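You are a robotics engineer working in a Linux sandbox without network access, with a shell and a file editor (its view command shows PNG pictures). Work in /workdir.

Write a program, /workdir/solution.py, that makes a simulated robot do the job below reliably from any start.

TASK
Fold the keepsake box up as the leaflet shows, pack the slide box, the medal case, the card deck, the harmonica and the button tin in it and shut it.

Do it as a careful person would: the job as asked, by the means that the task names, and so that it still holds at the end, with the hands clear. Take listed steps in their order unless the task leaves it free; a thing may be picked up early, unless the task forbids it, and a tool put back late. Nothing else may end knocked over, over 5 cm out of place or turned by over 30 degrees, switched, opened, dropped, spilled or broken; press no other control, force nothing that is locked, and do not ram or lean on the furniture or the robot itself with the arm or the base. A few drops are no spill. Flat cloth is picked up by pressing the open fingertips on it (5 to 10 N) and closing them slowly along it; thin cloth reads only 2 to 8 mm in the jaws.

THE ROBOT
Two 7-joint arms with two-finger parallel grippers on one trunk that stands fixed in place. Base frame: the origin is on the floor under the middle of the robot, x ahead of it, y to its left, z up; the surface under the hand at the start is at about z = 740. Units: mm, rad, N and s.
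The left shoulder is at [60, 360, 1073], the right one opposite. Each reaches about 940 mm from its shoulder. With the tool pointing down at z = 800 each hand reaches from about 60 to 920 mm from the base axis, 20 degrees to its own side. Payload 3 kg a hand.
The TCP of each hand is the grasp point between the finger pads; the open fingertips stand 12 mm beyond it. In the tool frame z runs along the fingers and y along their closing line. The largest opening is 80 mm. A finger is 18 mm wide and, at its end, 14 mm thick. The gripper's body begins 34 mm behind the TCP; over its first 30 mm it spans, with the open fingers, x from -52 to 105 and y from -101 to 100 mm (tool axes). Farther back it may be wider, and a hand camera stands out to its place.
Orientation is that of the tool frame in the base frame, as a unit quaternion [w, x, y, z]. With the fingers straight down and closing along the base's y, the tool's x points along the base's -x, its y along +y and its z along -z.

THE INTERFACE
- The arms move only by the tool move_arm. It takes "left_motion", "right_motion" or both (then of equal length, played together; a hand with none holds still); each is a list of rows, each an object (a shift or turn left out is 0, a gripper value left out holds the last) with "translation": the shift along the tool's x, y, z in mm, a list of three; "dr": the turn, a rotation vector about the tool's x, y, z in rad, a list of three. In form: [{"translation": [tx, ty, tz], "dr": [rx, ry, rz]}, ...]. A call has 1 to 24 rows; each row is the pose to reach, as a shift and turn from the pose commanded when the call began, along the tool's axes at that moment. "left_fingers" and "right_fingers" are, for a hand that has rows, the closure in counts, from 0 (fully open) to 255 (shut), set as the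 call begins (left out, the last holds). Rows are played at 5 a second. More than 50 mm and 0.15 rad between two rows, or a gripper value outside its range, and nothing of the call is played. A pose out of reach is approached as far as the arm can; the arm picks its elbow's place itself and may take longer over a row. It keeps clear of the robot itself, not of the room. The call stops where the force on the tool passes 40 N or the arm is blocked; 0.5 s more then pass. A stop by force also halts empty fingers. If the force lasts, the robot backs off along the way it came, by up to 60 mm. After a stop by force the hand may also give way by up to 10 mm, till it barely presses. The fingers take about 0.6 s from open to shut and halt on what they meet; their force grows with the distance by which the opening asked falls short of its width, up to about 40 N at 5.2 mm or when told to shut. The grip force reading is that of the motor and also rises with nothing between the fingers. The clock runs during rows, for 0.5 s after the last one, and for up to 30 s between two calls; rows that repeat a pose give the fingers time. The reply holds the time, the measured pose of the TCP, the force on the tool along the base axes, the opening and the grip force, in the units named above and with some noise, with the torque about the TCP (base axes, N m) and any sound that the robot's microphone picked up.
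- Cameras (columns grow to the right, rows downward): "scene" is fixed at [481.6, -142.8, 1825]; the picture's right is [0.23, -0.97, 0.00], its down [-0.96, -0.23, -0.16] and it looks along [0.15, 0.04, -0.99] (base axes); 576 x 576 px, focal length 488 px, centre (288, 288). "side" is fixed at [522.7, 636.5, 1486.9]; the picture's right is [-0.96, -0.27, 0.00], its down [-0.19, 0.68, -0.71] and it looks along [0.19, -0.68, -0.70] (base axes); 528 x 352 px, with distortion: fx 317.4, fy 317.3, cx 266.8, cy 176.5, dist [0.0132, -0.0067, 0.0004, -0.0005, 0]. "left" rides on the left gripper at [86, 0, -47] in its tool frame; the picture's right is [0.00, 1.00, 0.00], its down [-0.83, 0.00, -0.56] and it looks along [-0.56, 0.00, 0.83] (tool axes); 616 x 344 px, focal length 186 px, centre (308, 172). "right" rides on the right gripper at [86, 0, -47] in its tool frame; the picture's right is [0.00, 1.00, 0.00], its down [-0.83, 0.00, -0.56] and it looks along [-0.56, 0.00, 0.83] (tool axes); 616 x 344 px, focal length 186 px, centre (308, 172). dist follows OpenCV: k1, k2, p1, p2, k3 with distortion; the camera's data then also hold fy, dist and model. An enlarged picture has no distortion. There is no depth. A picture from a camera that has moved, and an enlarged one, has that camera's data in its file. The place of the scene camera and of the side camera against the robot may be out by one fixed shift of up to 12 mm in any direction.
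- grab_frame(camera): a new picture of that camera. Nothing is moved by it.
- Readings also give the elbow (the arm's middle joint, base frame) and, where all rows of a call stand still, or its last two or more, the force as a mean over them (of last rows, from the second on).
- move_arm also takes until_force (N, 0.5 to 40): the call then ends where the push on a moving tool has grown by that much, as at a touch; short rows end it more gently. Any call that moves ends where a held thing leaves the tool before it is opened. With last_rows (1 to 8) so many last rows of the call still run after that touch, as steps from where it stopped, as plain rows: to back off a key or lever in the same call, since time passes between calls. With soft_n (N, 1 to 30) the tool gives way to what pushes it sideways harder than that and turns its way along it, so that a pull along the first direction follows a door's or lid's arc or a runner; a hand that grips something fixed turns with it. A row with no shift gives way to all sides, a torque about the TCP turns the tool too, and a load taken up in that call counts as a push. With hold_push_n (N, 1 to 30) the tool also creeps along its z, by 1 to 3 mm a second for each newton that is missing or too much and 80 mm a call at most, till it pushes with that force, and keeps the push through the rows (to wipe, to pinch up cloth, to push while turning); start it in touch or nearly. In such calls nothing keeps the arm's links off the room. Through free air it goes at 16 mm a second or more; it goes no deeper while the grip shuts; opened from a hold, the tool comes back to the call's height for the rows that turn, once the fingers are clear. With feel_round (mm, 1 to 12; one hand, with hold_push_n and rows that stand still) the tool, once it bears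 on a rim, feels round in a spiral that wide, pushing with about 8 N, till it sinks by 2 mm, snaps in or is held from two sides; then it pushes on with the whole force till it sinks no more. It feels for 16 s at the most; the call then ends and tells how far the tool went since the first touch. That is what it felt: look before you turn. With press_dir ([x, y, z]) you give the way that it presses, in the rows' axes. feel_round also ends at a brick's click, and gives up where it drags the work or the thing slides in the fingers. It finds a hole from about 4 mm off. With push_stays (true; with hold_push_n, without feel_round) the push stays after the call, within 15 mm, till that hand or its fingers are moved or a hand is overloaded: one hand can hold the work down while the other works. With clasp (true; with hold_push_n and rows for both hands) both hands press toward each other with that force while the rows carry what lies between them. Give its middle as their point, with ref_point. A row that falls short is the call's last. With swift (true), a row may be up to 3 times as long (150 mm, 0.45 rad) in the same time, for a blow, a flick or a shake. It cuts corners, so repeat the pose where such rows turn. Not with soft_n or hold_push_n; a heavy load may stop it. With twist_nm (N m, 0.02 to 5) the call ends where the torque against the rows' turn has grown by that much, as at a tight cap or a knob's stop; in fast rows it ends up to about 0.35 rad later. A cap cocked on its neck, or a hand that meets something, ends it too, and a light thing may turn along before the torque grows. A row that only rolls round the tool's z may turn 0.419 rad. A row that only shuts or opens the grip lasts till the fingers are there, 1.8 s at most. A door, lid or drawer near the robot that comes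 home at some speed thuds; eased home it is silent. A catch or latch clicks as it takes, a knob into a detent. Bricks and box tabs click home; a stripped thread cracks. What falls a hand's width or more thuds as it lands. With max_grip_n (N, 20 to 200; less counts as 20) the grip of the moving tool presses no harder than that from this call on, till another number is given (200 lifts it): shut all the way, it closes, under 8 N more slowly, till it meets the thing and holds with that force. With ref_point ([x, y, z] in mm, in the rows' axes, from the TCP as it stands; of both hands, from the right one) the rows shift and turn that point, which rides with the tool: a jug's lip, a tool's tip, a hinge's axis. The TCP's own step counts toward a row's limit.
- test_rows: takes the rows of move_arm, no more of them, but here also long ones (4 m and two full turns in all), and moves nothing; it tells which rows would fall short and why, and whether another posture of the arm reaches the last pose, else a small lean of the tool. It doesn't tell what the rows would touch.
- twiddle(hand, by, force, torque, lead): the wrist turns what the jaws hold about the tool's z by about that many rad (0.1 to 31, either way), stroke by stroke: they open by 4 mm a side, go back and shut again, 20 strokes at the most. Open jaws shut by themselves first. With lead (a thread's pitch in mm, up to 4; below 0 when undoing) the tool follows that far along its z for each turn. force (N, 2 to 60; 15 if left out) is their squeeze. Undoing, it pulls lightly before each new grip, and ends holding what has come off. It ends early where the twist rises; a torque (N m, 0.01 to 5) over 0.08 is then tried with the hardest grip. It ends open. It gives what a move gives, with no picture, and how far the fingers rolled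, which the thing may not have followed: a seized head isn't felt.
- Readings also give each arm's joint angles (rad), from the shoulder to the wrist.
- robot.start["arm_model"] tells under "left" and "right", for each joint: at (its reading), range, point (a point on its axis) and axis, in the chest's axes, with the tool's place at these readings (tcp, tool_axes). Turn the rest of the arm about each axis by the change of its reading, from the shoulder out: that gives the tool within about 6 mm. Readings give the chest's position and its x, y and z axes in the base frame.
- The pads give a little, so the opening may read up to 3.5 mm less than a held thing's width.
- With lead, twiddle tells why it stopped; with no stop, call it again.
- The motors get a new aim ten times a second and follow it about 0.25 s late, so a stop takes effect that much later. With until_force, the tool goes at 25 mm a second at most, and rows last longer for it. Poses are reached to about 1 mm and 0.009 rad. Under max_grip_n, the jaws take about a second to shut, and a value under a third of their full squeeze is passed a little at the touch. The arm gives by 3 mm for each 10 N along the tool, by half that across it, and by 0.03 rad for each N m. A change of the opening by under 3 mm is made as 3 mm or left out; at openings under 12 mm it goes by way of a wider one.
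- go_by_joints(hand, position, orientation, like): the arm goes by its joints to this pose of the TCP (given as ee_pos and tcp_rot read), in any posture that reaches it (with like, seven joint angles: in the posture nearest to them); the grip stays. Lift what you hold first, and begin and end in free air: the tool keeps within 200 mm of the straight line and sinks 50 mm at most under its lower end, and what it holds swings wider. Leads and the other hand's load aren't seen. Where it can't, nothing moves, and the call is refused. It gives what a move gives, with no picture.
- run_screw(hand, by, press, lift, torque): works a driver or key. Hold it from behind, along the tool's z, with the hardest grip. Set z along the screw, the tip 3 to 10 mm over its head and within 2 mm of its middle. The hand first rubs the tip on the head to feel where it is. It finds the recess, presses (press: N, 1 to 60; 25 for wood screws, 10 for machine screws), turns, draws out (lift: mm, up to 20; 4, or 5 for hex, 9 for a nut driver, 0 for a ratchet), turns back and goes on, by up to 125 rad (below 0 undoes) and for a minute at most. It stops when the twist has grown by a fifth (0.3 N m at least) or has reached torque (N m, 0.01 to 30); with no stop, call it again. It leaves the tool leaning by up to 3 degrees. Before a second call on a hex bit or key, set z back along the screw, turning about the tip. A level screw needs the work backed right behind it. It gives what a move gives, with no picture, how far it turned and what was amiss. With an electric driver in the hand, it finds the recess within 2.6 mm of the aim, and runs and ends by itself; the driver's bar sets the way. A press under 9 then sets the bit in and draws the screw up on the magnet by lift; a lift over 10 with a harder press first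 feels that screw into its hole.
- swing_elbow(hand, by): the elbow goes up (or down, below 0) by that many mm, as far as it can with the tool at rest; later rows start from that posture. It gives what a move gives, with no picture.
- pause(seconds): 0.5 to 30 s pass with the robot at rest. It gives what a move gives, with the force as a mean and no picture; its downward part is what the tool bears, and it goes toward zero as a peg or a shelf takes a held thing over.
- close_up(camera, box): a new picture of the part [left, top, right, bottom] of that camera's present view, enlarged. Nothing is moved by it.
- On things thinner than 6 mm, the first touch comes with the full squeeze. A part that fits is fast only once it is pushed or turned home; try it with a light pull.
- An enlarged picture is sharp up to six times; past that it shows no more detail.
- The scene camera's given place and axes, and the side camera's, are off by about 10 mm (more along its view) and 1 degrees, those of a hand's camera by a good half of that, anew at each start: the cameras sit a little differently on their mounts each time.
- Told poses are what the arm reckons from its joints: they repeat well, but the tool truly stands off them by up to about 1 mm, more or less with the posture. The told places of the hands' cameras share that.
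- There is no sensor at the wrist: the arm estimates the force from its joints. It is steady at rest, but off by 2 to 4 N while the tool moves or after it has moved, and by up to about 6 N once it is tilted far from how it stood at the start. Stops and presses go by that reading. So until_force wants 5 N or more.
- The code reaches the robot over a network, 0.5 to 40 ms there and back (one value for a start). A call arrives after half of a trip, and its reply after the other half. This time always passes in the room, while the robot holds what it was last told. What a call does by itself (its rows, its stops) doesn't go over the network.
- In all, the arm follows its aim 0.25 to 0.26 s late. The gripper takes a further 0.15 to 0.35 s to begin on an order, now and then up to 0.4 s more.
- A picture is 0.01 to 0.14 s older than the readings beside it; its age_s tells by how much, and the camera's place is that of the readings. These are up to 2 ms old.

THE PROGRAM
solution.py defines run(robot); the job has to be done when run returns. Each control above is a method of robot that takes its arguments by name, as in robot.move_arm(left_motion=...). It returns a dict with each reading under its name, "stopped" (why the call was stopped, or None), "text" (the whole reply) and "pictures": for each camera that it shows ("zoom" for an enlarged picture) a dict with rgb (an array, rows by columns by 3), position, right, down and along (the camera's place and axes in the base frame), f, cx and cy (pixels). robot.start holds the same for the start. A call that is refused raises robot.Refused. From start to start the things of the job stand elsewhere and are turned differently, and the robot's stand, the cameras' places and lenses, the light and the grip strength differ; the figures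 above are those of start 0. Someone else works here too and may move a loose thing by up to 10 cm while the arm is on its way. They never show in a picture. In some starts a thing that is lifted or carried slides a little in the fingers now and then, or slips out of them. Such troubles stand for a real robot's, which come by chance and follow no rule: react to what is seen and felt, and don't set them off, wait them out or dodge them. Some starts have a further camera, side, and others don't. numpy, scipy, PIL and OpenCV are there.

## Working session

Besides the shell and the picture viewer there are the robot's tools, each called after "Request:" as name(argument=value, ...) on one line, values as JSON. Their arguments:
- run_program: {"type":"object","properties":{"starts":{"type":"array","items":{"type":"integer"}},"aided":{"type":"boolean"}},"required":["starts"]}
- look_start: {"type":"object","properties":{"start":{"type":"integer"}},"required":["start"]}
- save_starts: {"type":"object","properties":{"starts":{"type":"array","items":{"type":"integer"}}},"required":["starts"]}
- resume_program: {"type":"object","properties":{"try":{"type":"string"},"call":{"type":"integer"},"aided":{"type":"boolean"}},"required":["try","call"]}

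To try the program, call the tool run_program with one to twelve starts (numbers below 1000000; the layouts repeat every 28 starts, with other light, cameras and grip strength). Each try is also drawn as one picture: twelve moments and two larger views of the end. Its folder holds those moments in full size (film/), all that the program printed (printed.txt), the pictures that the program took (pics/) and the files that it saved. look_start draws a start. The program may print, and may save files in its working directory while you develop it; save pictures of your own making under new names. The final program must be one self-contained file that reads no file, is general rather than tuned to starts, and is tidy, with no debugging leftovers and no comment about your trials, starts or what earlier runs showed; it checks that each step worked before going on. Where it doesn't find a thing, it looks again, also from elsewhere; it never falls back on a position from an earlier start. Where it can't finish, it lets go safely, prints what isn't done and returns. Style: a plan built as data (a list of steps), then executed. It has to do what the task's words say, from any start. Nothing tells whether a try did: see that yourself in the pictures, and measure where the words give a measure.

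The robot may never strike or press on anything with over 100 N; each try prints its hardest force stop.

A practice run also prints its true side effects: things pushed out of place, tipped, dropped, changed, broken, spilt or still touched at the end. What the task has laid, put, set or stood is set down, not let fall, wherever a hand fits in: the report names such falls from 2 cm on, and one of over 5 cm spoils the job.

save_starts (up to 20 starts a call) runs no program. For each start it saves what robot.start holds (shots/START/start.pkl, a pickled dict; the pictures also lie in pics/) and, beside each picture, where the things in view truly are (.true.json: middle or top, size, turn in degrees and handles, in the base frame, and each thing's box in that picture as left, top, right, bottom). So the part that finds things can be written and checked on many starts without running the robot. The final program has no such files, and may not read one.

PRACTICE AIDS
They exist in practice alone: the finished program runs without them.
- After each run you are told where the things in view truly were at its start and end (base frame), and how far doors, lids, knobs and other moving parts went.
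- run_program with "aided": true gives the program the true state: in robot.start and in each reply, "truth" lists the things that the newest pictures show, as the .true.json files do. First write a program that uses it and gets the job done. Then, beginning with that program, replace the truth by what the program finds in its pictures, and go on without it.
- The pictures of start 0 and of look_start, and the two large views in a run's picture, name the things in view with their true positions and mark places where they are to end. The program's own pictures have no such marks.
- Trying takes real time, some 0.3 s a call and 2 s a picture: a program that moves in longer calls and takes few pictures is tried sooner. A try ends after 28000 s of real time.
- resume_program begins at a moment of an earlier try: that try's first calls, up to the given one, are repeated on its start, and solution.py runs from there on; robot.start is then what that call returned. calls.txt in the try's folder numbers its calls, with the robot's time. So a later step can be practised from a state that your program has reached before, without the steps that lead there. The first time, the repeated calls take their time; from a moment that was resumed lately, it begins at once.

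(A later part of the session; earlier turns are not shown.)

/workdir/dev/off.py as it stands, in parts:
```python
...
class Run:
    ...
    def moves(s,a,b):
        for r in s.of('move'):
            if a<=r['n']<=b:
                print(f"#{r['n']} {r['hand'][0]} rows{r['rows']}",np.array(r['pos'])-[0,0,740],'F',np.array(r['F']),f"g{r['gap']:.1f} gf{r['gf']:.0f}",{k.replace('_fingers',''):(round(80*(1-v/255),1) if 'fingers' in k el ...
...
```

```bash
cd /workdir/dev; grep -E "click|STOP" ../runs/095_start9/log.txt | cut -c1-200; python3 -c "
from off import *
R=Run('095_start9'); R.moves(598,690)" | cut -c1-200 | sed 's/NS=.*//'
```

```text
#594 786s   STOP move_arm stopped in row 3 (right hand): the held thing left the tool; the commanded pose is now the meas | T 596 -31 0 FW=89 WT=21 IW=104 nfe=90 ffe=90
#605 815s   STOP move_arm stopped in row 3 (right hand): the held thing left the tool; the commanded pose is now the meas | T 595 -35 0 FW=90 WT=51 IW=120 NS=89 nfe=90 FS=89 ffe=90
#617 830s   STOP move_arm stopped in row 5 (right hand): the held thing left the tool; the commanded pose is now the meas | T 592 -29 -1 FW=90 WT=70 IW=105 NS=89 nfe=90 FS=89 ffe=90
#641 866s   STOP move_arm stopped in row 5 (right hand): the held thing left the tool; the commanded pose is now the meas | T 593 -35 0 tilt1 FW=90 WT=68 IW=107 NS=89 nfe=90 FS=88 ffe=90
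#659 902s   STOP move_arm stopped in row 4 (right hand): the held thing left the tool; the commanded pose is now the meas | T 593 -30 -1 FW=90 WT=70 IW=105 NS=89 nfe=90 FS=89 ffe=90
#679 927s   extra {'heard': 'click, click'}
#598 r rows5 [ 596.  -124.8   28.9] F [ 1.4 -1.1  1.4] g34.5 gf2 {'right': 35.1} T 596 -33 0 FW=90 WT=19 IW=129 
#599 r rows8 [ 595.4 -135.2   25.6] F [ 0.7 -0.3 -2.4] g24.9 gf21 {'max_grip_n': 24, 'right': 0.0} T 596 -38 0 tilt1 FW=90 WT=32 IW=129 BW=-1 
#600 r rows18 [ 595.8 -135.9   25.9] F [ 0.9 -0.2  0.8] g11.9 gf22 {} T 596 -33 0 tilt1 FW=91 WT=58 IW=121 
#601 r rows18 [ 596.4 -135.7   26.5] F [-0.8 -1.4  2.4] g11.6 gf26 {} T 597 -33 0 tilt1 FW=90 WT=60 IW=119 BW=1 
#602 r rows18 [ 596.  -135.9   26.9] F [-0.1  0.7  0.6] g11.6 gf26 {} T 596 -33 0 tilt1 FW=90 WT=61 IW=119 BW=1 
#603 r rows18 [ 595.8 -135.4   26.5] F [ 1.2 -0.8  1. ] g11.6 gf25 {} T 596 -33 0 tilt1 FW=90 WT=61 IW=119 BW=1 
#604 r rows4 [ 596.2 -136.1   25.4] F [ 0.7 -0.3 -0.7] g15.7 gf5 {'max_grip_n': 200, 'right': 15.1} T 596 -35 0 FW=90 WT=54 IW=122 
#605 r rows3 [ 595.6 -136.1   25.7] F [ 0.6 -0.3 -2.3] g15.1 gf2 {} T 595 -35 0 FW=90 WT=51 IW=120 
#606 r rows1 [ 595.2 -134.8   25.6] F [ 1.5 -1.  -2.2] g15.1 gf2 {} T 595 -34 0 FW=90 WT=51 IW=120 
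#607 r rows3 [ 594.9 -135.3   24.4] F [ 1.9 -0.9  1.1] g15.1 gf2 {} T 595 -35 0 FW=90 WT=51 IW=121 
#608 r rows3 [ 595.  -135.4   23.6] F [ 2.1 -0.5  4.9] g15.1 gf2 {} T 594 -35 0 FW=90 WT=51 IW=120 
#609 r rows3 [ 595.1 -135.3   23.4] F [-0.7 -1.7 11.6] g15.1 gf3 {} T 594 -35 0 FW=90 WT=52 IW=119 
#610 r rows3 [ 595.1 -135.2   23.2] F [-1.3 -1.9 17.8] g15.7 gf4 {} T 595 -35 0 FW=90 WT=55 IW=116 
#611 r rows3 [ 595.1 -135.2   23.1] F [-0.2 -1.2 21.6] g15.7 gf4 {} T 595 -35 0 FW=90 WT=56 IW=115 
#612 r rows2 [ 594.9 -135.3   23. ] F [ 0.9 -0.5 24.9] g15.7 gf5 {} T 595 -35 0 FW=90 WT=58 IW=114 
#613 r rows3 [ 595.  -133.6   21.3] F [ 1.  -3.2 22.5] g18.8 gf1 {'right': 19.1} T 595 -35 0 FW=90 WT=76 IW=93 
#614 r rows1 [ 595.  -133.6   21.2] F [ 2.8 -2.4 23.9] g18.8 gf1 {} T 595 -35 0 FW=90 WT=76 IW=92 
#615 r rows3 [ 595.1 -132.9   21.2] F [ 2.1 -7.1 24.6] g22.9 gf0 {'right': 22.9} T 595 -35 0 FW=90 WT=75 IW=93 
#617 r rows5 [ 590.5 -130.9   21.9] F [ 0.8 -2.4  0.9] g13.3 gf2 {'right': 15.1} T 592 -29 -1 FW=90 WT=70 IW=105 
#618 r rows2 [ 591.3 -131.    25.5] F [ 0.  -2.5 -2. ] g13.3 gf2 {'right': 15.1} T 592 -30 -1 tilt1 FW=90 WT=68 IW=107 
#619 r rows4 [ 591.3 -131.2   26.1] F [ 0.2 -3.  -1.5] g9.3 gf9 {'max_grip_n': 200, 'right': 10.0} T 592 -28 0 FW=90 WT=66 IW=114 
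#620 r rows1 [ 595.4 -135.5   25.9] F [-0.9 -0.8 -1.7] g9.3 gf9 {} T 596 -32 0 FW=90 WT=64 IW=116 
#621 r rows3 [ 594.8 -135.6   23.9] F [-0.6 -0.6  2. ] g9.3 gf9 {} T 595 -32 0 FW=90 WT=63 IW=116 
#622 r rows3 [ 594.7 -135.5   22.6] F [-2.2 -1.7  7.2] g9.3 gf8 {} T 595 -32 0 FW=90 WT=65 IW=115 
#623 r rows3 [ 594.8 -135.5   22.2] F [-2.  -1.3 12.8] g9.3 gf10 {} T 595 -32 0 FW=90 WT=66 IW=114 
#624 r rows3 [ 595.  -135.6   21.6] F [-1.7 -1.7 15.4] g9.3 gf12 {} T 595 -32 0 FW=90 WT=70 IW=110 
#625 r rows3 [ 595.  -135.2   21.6] F [-1.7 -1.6 20.9] g10.4 gf1 {} T 595 -32 0 FW=90 WT=69 IW=109 
#626 r rows2 [ 595.1 -135.1   21.6] F [-0.6 -1.4 24.3] g10.4 gf0 {} T 595 -32 0 FW=90 WT=69 IW=109 
#627 r rows1 [ 595.1 -135.2   21.6] F [-0.6 -1.4 24.1] g10.4 gf0 {} T 595 -32 0 FW=90 WT=69 IW=109 
#628 r rows1 [ 595.1 -135.1   21.6] F [-1.7 -1.8 26.6] g10.4 gf1 {} T 595 -32 0 FW=90 WT=69 IW=109 
#630 r rows5 [ 591.3 -137.    26.8] F [-0.8 -0.6 -1.3] g10.1 gf2 {'right': 10.0} T 592 -34 0 tilt1 FW=90 WT=68 IW=111 
#631 r rows4 [ 591.3 -136.9   26.7] F [-0.6 -0.3 -1.3] g12.8 gf1 {'max_grip_n': 200, 'right': 12.9} T 592 -35 0 tilt1 FW=90 WT=64 IW=111 
#632 r rows1 [ 595.  -135.1   26.6] F [-1.  -1.7 -1.4] g12.8 gf2 {} T 595 -34 0 tilt1 FW=90 WT=64 IW=111 
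#633 r rows3 [ 595.  -135.2   24.3] F [-0.7 -2.  -0.4] g12.8 gf2 {} T 595 -33 0 FW=90 WT=64 IW=111 
#634 r rows3 [ 594.8 -135.2   22.6] F [-0.3 -1.7  2.6] g12.8 gf2 {} T 595 -34 0 FW=90 WT=64 IW=111 
#635 r rows3 [ 594.9 -135.2   22.5] F [-0.9 -1.6  8. ] g12.8 gf2 {} T 595 -34 0 FW=90 WT=64 IW=111 
#636 r rows3 [ 595.  -135.2   22.2] F [-1.1 -1.6 13.7] g13.0 gf3 {} T 595 -34 0 FW=90 WT=67 IW=108 
#637 r rows3 [ 595.  -135.2   21.8] F [ 0.1 -1.1 17.5] g13.3 gf3 {} T 595 -34 0 FW=90 WT=70 IW=105 
#638 r rows3 [ 595.1 -135.2   21.8] F [-2.7 -2.2 24.4] g13.3 gf4 {} T 595 -34 0 FW=90 WT=70 IW=105 
#639 r rows1 [ 595.1 -135.2   21.8] F [-0.8 -1.4 25.6] g13.3 gf4 {} T 595 -34 0 FW=90 WT=70 IW=105 
#641 r rows5 [ 591.7 -136.9   27.1] F [ 0.5  0.2 -3.3] g12.8 gf2 {'right': 12.9} T 593 -35 0 tilt1 FW=90 WT=68 IW=107 
#642 r rows1 [ 591.8 -136.9   25.9] F [ 0.6 -0.2 -2.2] g12.8 gf2 {'right': 12.9} T 593 -35 0 tilt1 FW=90 WT=68 IW=107 
#643 r rows6 [ 595.8 -134.7   27.5] F [-1.2 -0.7  0.9] g11.6 gf26 {'max_grip_n': 24, 'right': 0.0} T 596 -32 0 tilt2 FW=90 WT=69 IW=111 BW=2 
#644 r rows18 [ 595.8 -135.2   27.2] F [ 1.1 -1.3  1. ] g11.6 gf27 {} T 596 -33 0 tilt1 FW=90 WT=64 IW=116 BW=1 
#645 r rows18 [ 595.4 -134.9   27.6] F [1.6 0.5 1.3] g11.6 gf27 {} T 596 -33 0 tilt1 FW=90 WT=64 IW=116 BW=2 
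#646 r rows18 [ 595.7 -134.7   27.6] F [ 2.3  0.6 -0.1] g11.3 gf27 {} T 596 -32 0 tilt1 FW=90 WT=64 IW=115 BW=2 
#647 r rows18 [ 596.  -135.4   27. ] F [ 0.6 -0.1  1.8] g11.3 gf26 {} T 597 -33 0 tilt1 FW=90 WT=64 IW=115 BW=1 
#648 r rows4 [ 595.6 -134.6   26.6] F [-0.1  0.3 -0.8] g13.3 gf2 {'max_grip_n': 200, 'right': 15.1} T 596 -32 0 FW=90 WT=62 IW=117 
#649 r rows3 [ 595.6 -135.7   26.1] F [ 0.   1.8 -1.8] g13.3 gf1 {} T 596 -34 0 FW=90 WT=61 IW=113 
#650 r rows3 [ 594.6 -135.6   23.9] F [1.1 0.9 1.5] g13.3 gf2 {} T 595 -34 0 FW=90 WT=61 IW=113 
#651 r rows3 [ 594.8 -135.6   22.8] F [-0.9  0.1  5. ] g13.3 gf2 {} T 595 -34 0 FW=90 WT=61 IW=113 
#652 r rows3 [ 595.  -135.6   22.6] F [-0.9  0.1 10.6] g13.6 gf2 {} T 595 -34 0 FW=90 WT=63 IW=111 
#653 r rows3 [ 594.8 -135.7   22.4] F [-0.9  0.3 16.1] g13.9 gf4 {} T 595 -34 0 FW=90 WT=67 IW=107 
#654 r rows3 [ 594.8 -135.7   22.1] F [ 0.2  0.8 19.9] g13.9 gf5 {} T 595 -34 0 FW=90 WT=70 IW=104 
#655 r rows2 [ 594.9 -135.7   22. ] F [-1.8  0.1 24.9] g14.2 gf5 {} T 595 -34 0 FW=89 WT=71 IW=104 
#656 r rows3 [ 595.  -134.4   21.8] F [-1.9 -3.7 25. ] g19.1 gf0 {'right': 19.1} T 595 -34 0 FW=90 WT=70 IW=104 
#657 r rows3 [ 595.  -134.1   21.8] F [-0.8 -9.2 25.7] g23.2 gf0 {'right': 22.9} T 595 -34 0 FW=91 WT=70 IW=104 
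#659 r rows5 [ 591.3 -131.1   22.1] F [ 2.3  0.1 -0.3] g13.3 gf2 {'right': 15.1} T 593 -30 -1 FW=90 WT=70 IW=105 
#660 r rows2 [ 592.6 -131.8   25.9] F [ 0.4  0.3 -1.6] g13.3 gf2 {'right': 15.1} T 594 -30 -1 tilt1 FW=90 WT=68 IW=107 
#661 r rows4 [ 592.2 -130.9   26. ] F [ 1.4  0.6 -2.2] g9.3 gf6 {'max_grip_n': 200, 'right': 10.0} T 593 -28 0 FW=90 WT=66 IW=114 
#662 r rows1 [ 595.6 -135.5   25.8] F [ 0.5  2.1 -3.1] g9.3 gf6 {} T 596 -32 0 FW=90 WT=66 IW=114 
#663 r rows3 [ 595.4 -135.5   23.4] F [ 1.   0.3 -0.6] g9.3 gf6 {} T 596 -32 0 FW=90 WT=66 IW=114 
#664 r rows3 [ 595.  -135.7   23.3] F [-0.7 -0.5  5.9] g9.3 gf7 {} T 596 -32 0 FW=90 WT=66 IW=114 
#665 r rows3 [ 595.2 -135.8   22.1] F [0.1 0.4 8.6] g9.3 gf6 {} T 596 -32 0 FW=90 WT=66 IW=114 
#666 r rows3 [ 595.3 -135.8   22. ] F [ 0.3  0.2 14.9] g9.3 gf7 {} T 596 -32 0 FW=90 WT=67 IW=113 
#667 r rows3 [ 595.3 -135.8   21.6] F [ 0.3  0.5 20.4] g9.3 gf7 {} T 596 -32 0 FW=90 WT=70 IW=110 
#668 r rows2 [ 595.2 -136.1   21.7] F [-0.6  0.1 22.9] g9.3 gf7 {} T 596 -32 0 FW=90 WT=72 IW=108 
#669 r rows1 [ 595.2 -136.1   21.7] F [ 1.8  1.4 22.3] g9.3 gf7 {} T 596 -32 0 FW=90 WT=73 IW=108 
#670 r rows1 [ 595.2 -136.1   21.6] F [ 1.   1.  24.5] g9.3 gf7 {} T 596 -32 0 FW=90 WT=74 IW=106 
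#672 r rows5 [ 591.8 -138.3   25.6] F [-0.2  1.7 -1.4] g9.3 gf8 {'right': 10.0} T 592 -35 0 tilt1 FW=90 WT=76 IW=104 
#673 r rows4 [ 591.9 -138.3   25.6] F [-0.1  1.7 -0.8] g12.5 gf0 {'max_grip_n': 200, 'right': 12.9} T 592 -36 0 FW=90 WT=71 IW=108 
#674 r rows1 [ 595.1 -135.4   25.7] F [-0.5 -0.2 -0.2] g12.5 gf0 {} T 594 -33 0 FW=90 WT=71 IW=108 
#675 r rows3 [ 595.6 -135.2   23.1] F [0.1 0.2 0.3] g12.5 gf0 {} T 594 -33 0 FW=90 WT=71 IW=108 
#676 r rows3 [ 594.8 -135.5   21.9] F [-1.   0.   4.8] g12.5 gf0 {} T 594 -33 0 FW=90 WT=71 IW=108 
#677 r rows3 [ 594.9 -135.5   21.9] F [-0.5  0.3  8.8] g12.5 gf0 {} T 594 -33 0 FW=90 WT=71 IW=108 
#678 r rows3 [ 594.9 -135.    21.4] F [-0.3  0.2 14.6] g12.5 gf0 {} T 594 -33 0 FW=90 WT=76 IW=103 
#679 r rows3 [ 594.9 -134.9   20.9] F [ 0.   0.3 19.8] g12.8 gf2 {} T 594 -33 0 FW=90 WT=80 IW=99 
#680 r rows3 [ 595.  -134.9   20.9] F [-2.5 -0.8 25.3] g12.8 gf2 {} T 594 -33 0 FW=90 WT=80 IW=99 
#681 r rows1 [ 595.  -134.9   20.9] F [ 0.3  0.4 24.3] g12.8 gf2 {} T 594 -33 0 FW=90 WT=80 IW=99 
#682 r rows1 [ 595.  -134.9   20.9] F [-0.6  0.1 26.7] g12.8 gf2 {} T 594 -33 0 FW=90 WT=80 IW=99 
#684 r rows5 [ 591.4 -137.    25.9] F [-0.2  1.2 -3.1] g12.5 gf0 {'right': 12.9} T 592 -34 0 FW=90 WT=80 IW=99 
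#685 r rows4 [ 591.4 -136.9   25.9] F [-0.1  1.2 -3.1] g32.5 gf0 {'max_grip_n': 200, 'right': 32.0} T 592 -34 0 FW=90 WT=80 IW=99 
#686 r rows1 [ 595.3 -135.    25.9] F [-0.6  0.1 -3.4] g32.5 gf0 {} T 592 -34 0 FW=90 WT=80 IW=99 
#687 r rows3 [ 595.3 -134.9   23.8] F [ 0.4  0.4 -1.8] g32.5 gf0 {} T 592 -34 0 FW=90 WT=80 IW=99 
#688 r rows3 [ 594.3 -135.6   21. ] F [0.1 0.8 0.7] g32.5 gf0 {} T 592 -34 0 FW=90 WT=80 IW=99 
#689 r rows3 [ 594.5 -135.5   21. ] F [0.8 0.9 5.4] g32.5 gf0 {} T 592 -34 0 FW=90 WT=80 IW=99 
#690 r rows3 [ 594.7 -135.3   20.9] F [-2.4 -0.1 12. ] g32.5 gf0 {} T 592 -34 0 FW=90 WT=80 IW=99 
```

```bash
cd /workdir/dev; python3 -c "
from off import *
R=Run('095_start9'); R.moves(689,705)" | cut -c1-200 | sed 's/NS=.*//'; for s in 2 8; do grep -E "seat_tabs|click" ../runs/090_start$s/log.txt | cut -c1-120; a=$(grep -E "> seat_tabs" ../runs/090_start$s/log.txt | head -1 | sed 's/#\([0-9]*\).*/\1/'); python3 -c "
from off import *
R=Run('090_start$s'); R.moves($a,$a+18)" | cut -c1-200 | sed 's/NS=.*//'; done
```

```text
#689 r rows3 [ 594.5 -135.5   21. ] F [0.8 0.9 5.4] g32.5 gf0 {} T 592 -34 0 FW=90 WT=80 IW=99 
#690 r rows3 [ 594.7 -135.3   20.9] F [-2.4 -0.1 12. ] g32.5 gf0 {} T 592 -34 0 FW=90 WT=80 IW=99 
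#691 r rows3 [ 594.7 -135.1   20.8] F [ 0.2  0.8 17.1] g32.5 gf0 {} T 592 -34 0 FW=90 WT=80 IW=99 
#692 r rows2 [ 594.4 -134.7   20.6] F [-2.3  1.5 21.9] g32.5 gf0 {} T 592 -34 0 FW=90 WT=80 IW=99 
#693 r rows1 [ 594.4 -134.2   20.5] F [-1.4  0.1 23.8] g32.5 gf0 {} T 592 -34 0 FW=90 WT=81 IW=98 
#695 r rows5 [ 592.1 -136.7   25.9] F [ 1.2 -0.6 -1.5] g32.5 gf0 {'right': 32.0} T 591 -35 0 FW=90 WT=81 IW=98 
#696 r rows2 [ 591.6 -136.3   96.3] F [-0.6 -0.3 -2.8] g32.5 gf0 {} T 591 -35 0 FW=90 WT=81 IW=98 
#697 r rows4 [ 595.  -272.   110.6] F [-0.8 -0.2  0.7] g55.4 gf0 {'right': 55.8} T 591 -35 0 FW=90 WT=81 IW=98 nbe=86 ffe=90 fbe=86 
#700 r rows3 [ 594.9 -172.1  142.6] F [ 1.3 -1.1 -0.7] g55.4 gf0 {'right': 55.8} T 591 -35 0 FW=90 WT=81 IW=98 nfe=90 nbe=86 ffe=90 fbe=86 
#677 864s  > seat_tabs
#681 877s   extra {'heard': 'click, click'}
#694 891s  < seat_tabs True T 598 -31 0 FW=89 WT=90 IW=89 NS=90 nfe=90 FS=90 ffe=90
#677 l rows3 [595.9 184.8 126.2] F [ 1.2 -0.6 -0.2] g0.0 gf26 {} T 599 -30 0 FW=90 WT=98 IW=40 
#678 r rows5 [ 599.2 -123.6   30.9] F [ 0.2 -2.9  5.5] g36.1 gf3 {'right': 35.1} T 598 -32 0 FW=90 WT=98 IW=51 
#679 r rows8 [ 599.8 -131.7   29.5] F [-2.1  2.   7.2] g27.0 gf20 {'max_grip_n': 24, 'right': 0.0} T 599 -36 0 FW=89 WT=94 IW=66 
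#680 r rows18 [ 599.8 -133.2   27.7] F [-1.5 -1.6  6. ] g12.2 gf21 {} T 599 -31 0 FW=90 WT=71 IW=109 
#681 r rows18 [ 598.7 -133.    26.8] F [-1.5 -0.9  2.7] g12.2 gf23 {} T 598 -31 0 FW=90 WT=80 IW=100 
#682 r rows4 [ 599.2 -133.6   25.7] F [-1.5  0.6  0.4] g32.0 gf0 {'max_grip_n': 200, 'right': 32.0} T 598 -31 0 FW=90 WT=80 IW=99 
#683 r rows3 [ 599.3 -133.9   25.5] F [-0.3 -1.6 -0.7] g32.0 gf0 {} T 598 -31 0 FW=90 WT=80 IW=99 
#684 r rows1 [ 598.1 -133.3   22.7] F [ 0.  -0.7  0.3] g32.0 gf0 {} T 598 -31 0 FW=90 WT=80 IW=99 
#685 r rows1 [ 598.2 -133.7   21.1] F [-1.3 -0.1  3.2] g32.0 gf0 {} T 598 -31 0 FW=90 WT=80 IW=99 
#686 r rows1 [ 598.3 -133.6   21. ] F [-1.8 -1.3  8.8] g32.0 gf0 {} T 598 -31 0 FW=90 WT=80 IW=99 
#687 r rows1 [ 598.3 -133.4   20.6] F [-0.2  0.2 13.2] g32.0 gf0 {} T 598 -31 0 FW=90 WT=84 IW=95 
#688 r rows1 [ 598.5 -133.2   19.7] F [-2.3 -0.4 17.1] g32.0 gf0 {} T 598 -31 0 FW=90 WT=89 IW=90 
#689 r rows1 [ 598.5 -133.2   19.7] F [-0.9 -0.5 22.1] g32.0 gf0 {} T 598 -31 0 FW=90 WT=90 IW=89 
#690 r rows1 [ 598.5 -133.1   19.7] F [-1.6 -0.3 24.2] g32.0 gf0 {} T 598 -31 0 FW=90 WT=90 IW=89 
#692 r rows5 [ 598.4 -134.    26. ] F [ 0.2 -0.4 -0.6] g32.0 gf0 {} T 598 -31 0 FW=89 WT=90 IW=89 
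#693 r rows4 [ 598.2 -134.    25.7] F [ 0.  -0.4 -0.4] g32.0 gf0 {'right': 32.0} T 598 -31 0 FW=89 WT=90 IW=89 
#694 r rows2 [ 598.2 -133.2   95.3] F [0.2 0.7 0. ] g32.0 gf0 {} T 598 -31 0 FW=89 WT=90 IW=89 
#695 r rows4 [ 599.2 -269.8  112.6] F [-0.2  0.1 -0.1] g56.2 gf0 {'right': 55.8} T 598 -31 0 FW=89 WT=90 IW=89 nbe=86 ffe=90 fbe=88 
#614 806s  > seat_tabs
#618 818s   extra {'heard': 'click, click'}
#631 832s  < seat_tabs True T 599 -36 -1 FW=89 WT=91 IW=88 NS=90 nfe=90 nbe=86 ffe=90
#614 l rows3 [597.5 181.6 116.1] F [0.1 1.1 1.1] g0.0 gf24 {} T 599 -33 -1 FW=88 WT=98 IW=41 
#615 r rows5 [ 596.8 -127.3   31.4] F [ 0.2 -0.6  5.3] g35.9 gf3 {'right': 35.1} T 599 -35 -1 FW=89 WT=98 IW=53 
#616 r rows8 [ 597.1 -136.5   29.6] F [0.4 3.6 7.4] g26.5 gf19 {'max_grip_n': 24, 'right': 0.0} T 599 -40 -1 FW=89 WT=92 IW=69 
#617 r rows18 [ 596.8 -137.8   28. ] F [0.4 1.3 6.6] g12.3 gf23 {} T 599 -35 -1 FW=90 WT=78 IW=102 
#618 r rows18 [ 596.8 -138.1   27.8] F [0.5 0.5 2.8] g11.7 gf31 {} T 599 -36 -1 FW=90 WT=82 IW=98 
#619 r rows4 [ 596.1 -138.2   26. ] F [1.5 1.5 0.3] g31.7 gf0 {'max_grip_n': 200, 'right': 32.0} T 599 -36 -1 FW=90 WT=82 IW=97 
#620 r rows3 [ 595.9 -137.7   26.3] F [ 0.8 -1.2  1. ] g31.7 gf0 {} T 599 -36 -1 FW=90 WT=82 IW=97 
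#621 r rows1 [ 595.2 -138.5   22.9] F [ 0.7 -0.7  1.6] g31.7 gf0 {} T 599 -36 -1 FW=90 WT=82 IW=97 
#622 r rows1 [ 595.4 -138.1   20.9] F [ 0.7 -1.   3.8] g31.7 gf0 {} T 599 -36 -1 FW=90 WT=83 IW=96 
#623 r rows1 [ 595.5 -138.    20.8] F [ 1.2 -0.9  7.8] g31.7 gf0 {} T 599 -36 -1 FW=90 WT=83 IW=96 
#624 r rows1 [ 595.7 -138.    20.7] F [ 0.8 -1.3 13.5] g31.7 gf0 {} T 599 -36 -1 FW=90 WT=84 IW=96 
#625 r rows1 [ 595.5 -137.9   19.9] F [ 1.2 -1.  17.9] g31.7 gf0 {} T 599 -36 -1 FW=90 WT=90 IW=89 
#626 r rows1 [ 595.6 -137.9   19.9] F [-2.  -0.7 24. ] g31.7 gf0 {} T 599 -36 -1 FW=90 WT=91 IW=89 
#627 r rows1 [ 595.6 -138.    19.9] F [-0.4  0.2 25.5] g31.7 gf0 {} T 599 -36 -1 FW=89 WT=91 IW=89 
#629 r rows5 [ 596.3 -137.8   26.1] F [ 1.  -1.1  0.6] g31.7 gf0 {} T 599 -36 -1 FW=89 WT=91 IW=88 
#630 r rows4 [ 596.3 -137.9   25.9] F [ 1.2 -1.1  0.7] g31.7 gf0 {'right': 32.0} T 599 -36 -1 FW=89 WT=91 IW=88 
#631 r rows2 [ 595.8 -138.2   95.5] F [ 1.5  1.  -0.3] g31.7 gf0 {} T 599 -36 -1 FW=89 WT=91 IW=88 
#632 r rows4 [ 594.7 -275.3  111.9] F [0.6 1.2 0.1] g55.7 gf0 {'right': 55.8} T 599 -36 -1 FW=89 WT=91 IW=88 nbe=86 fbe=86 
```

```bash
cd /workdir; wc -l src/*.py; ls runs | tail -20
```

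```text
  267 src/a_base.py
  128 src/b_model.py
  237 src/c_vision.py
  118 src/d_things.py
  164 src/e_pinch.py
  440 src/f_job.py
  489 src/g_fold.py
 1843 total
088_start36
088_start5
088_start7
088_start9
089_start12
090_start0
090_start1
090_start2
090_start3
090_start4
090_start40
090_start6
090_start7
090_start8
090_start9
091_start9
092_start9
093_start9
094_start9
095_start9
```

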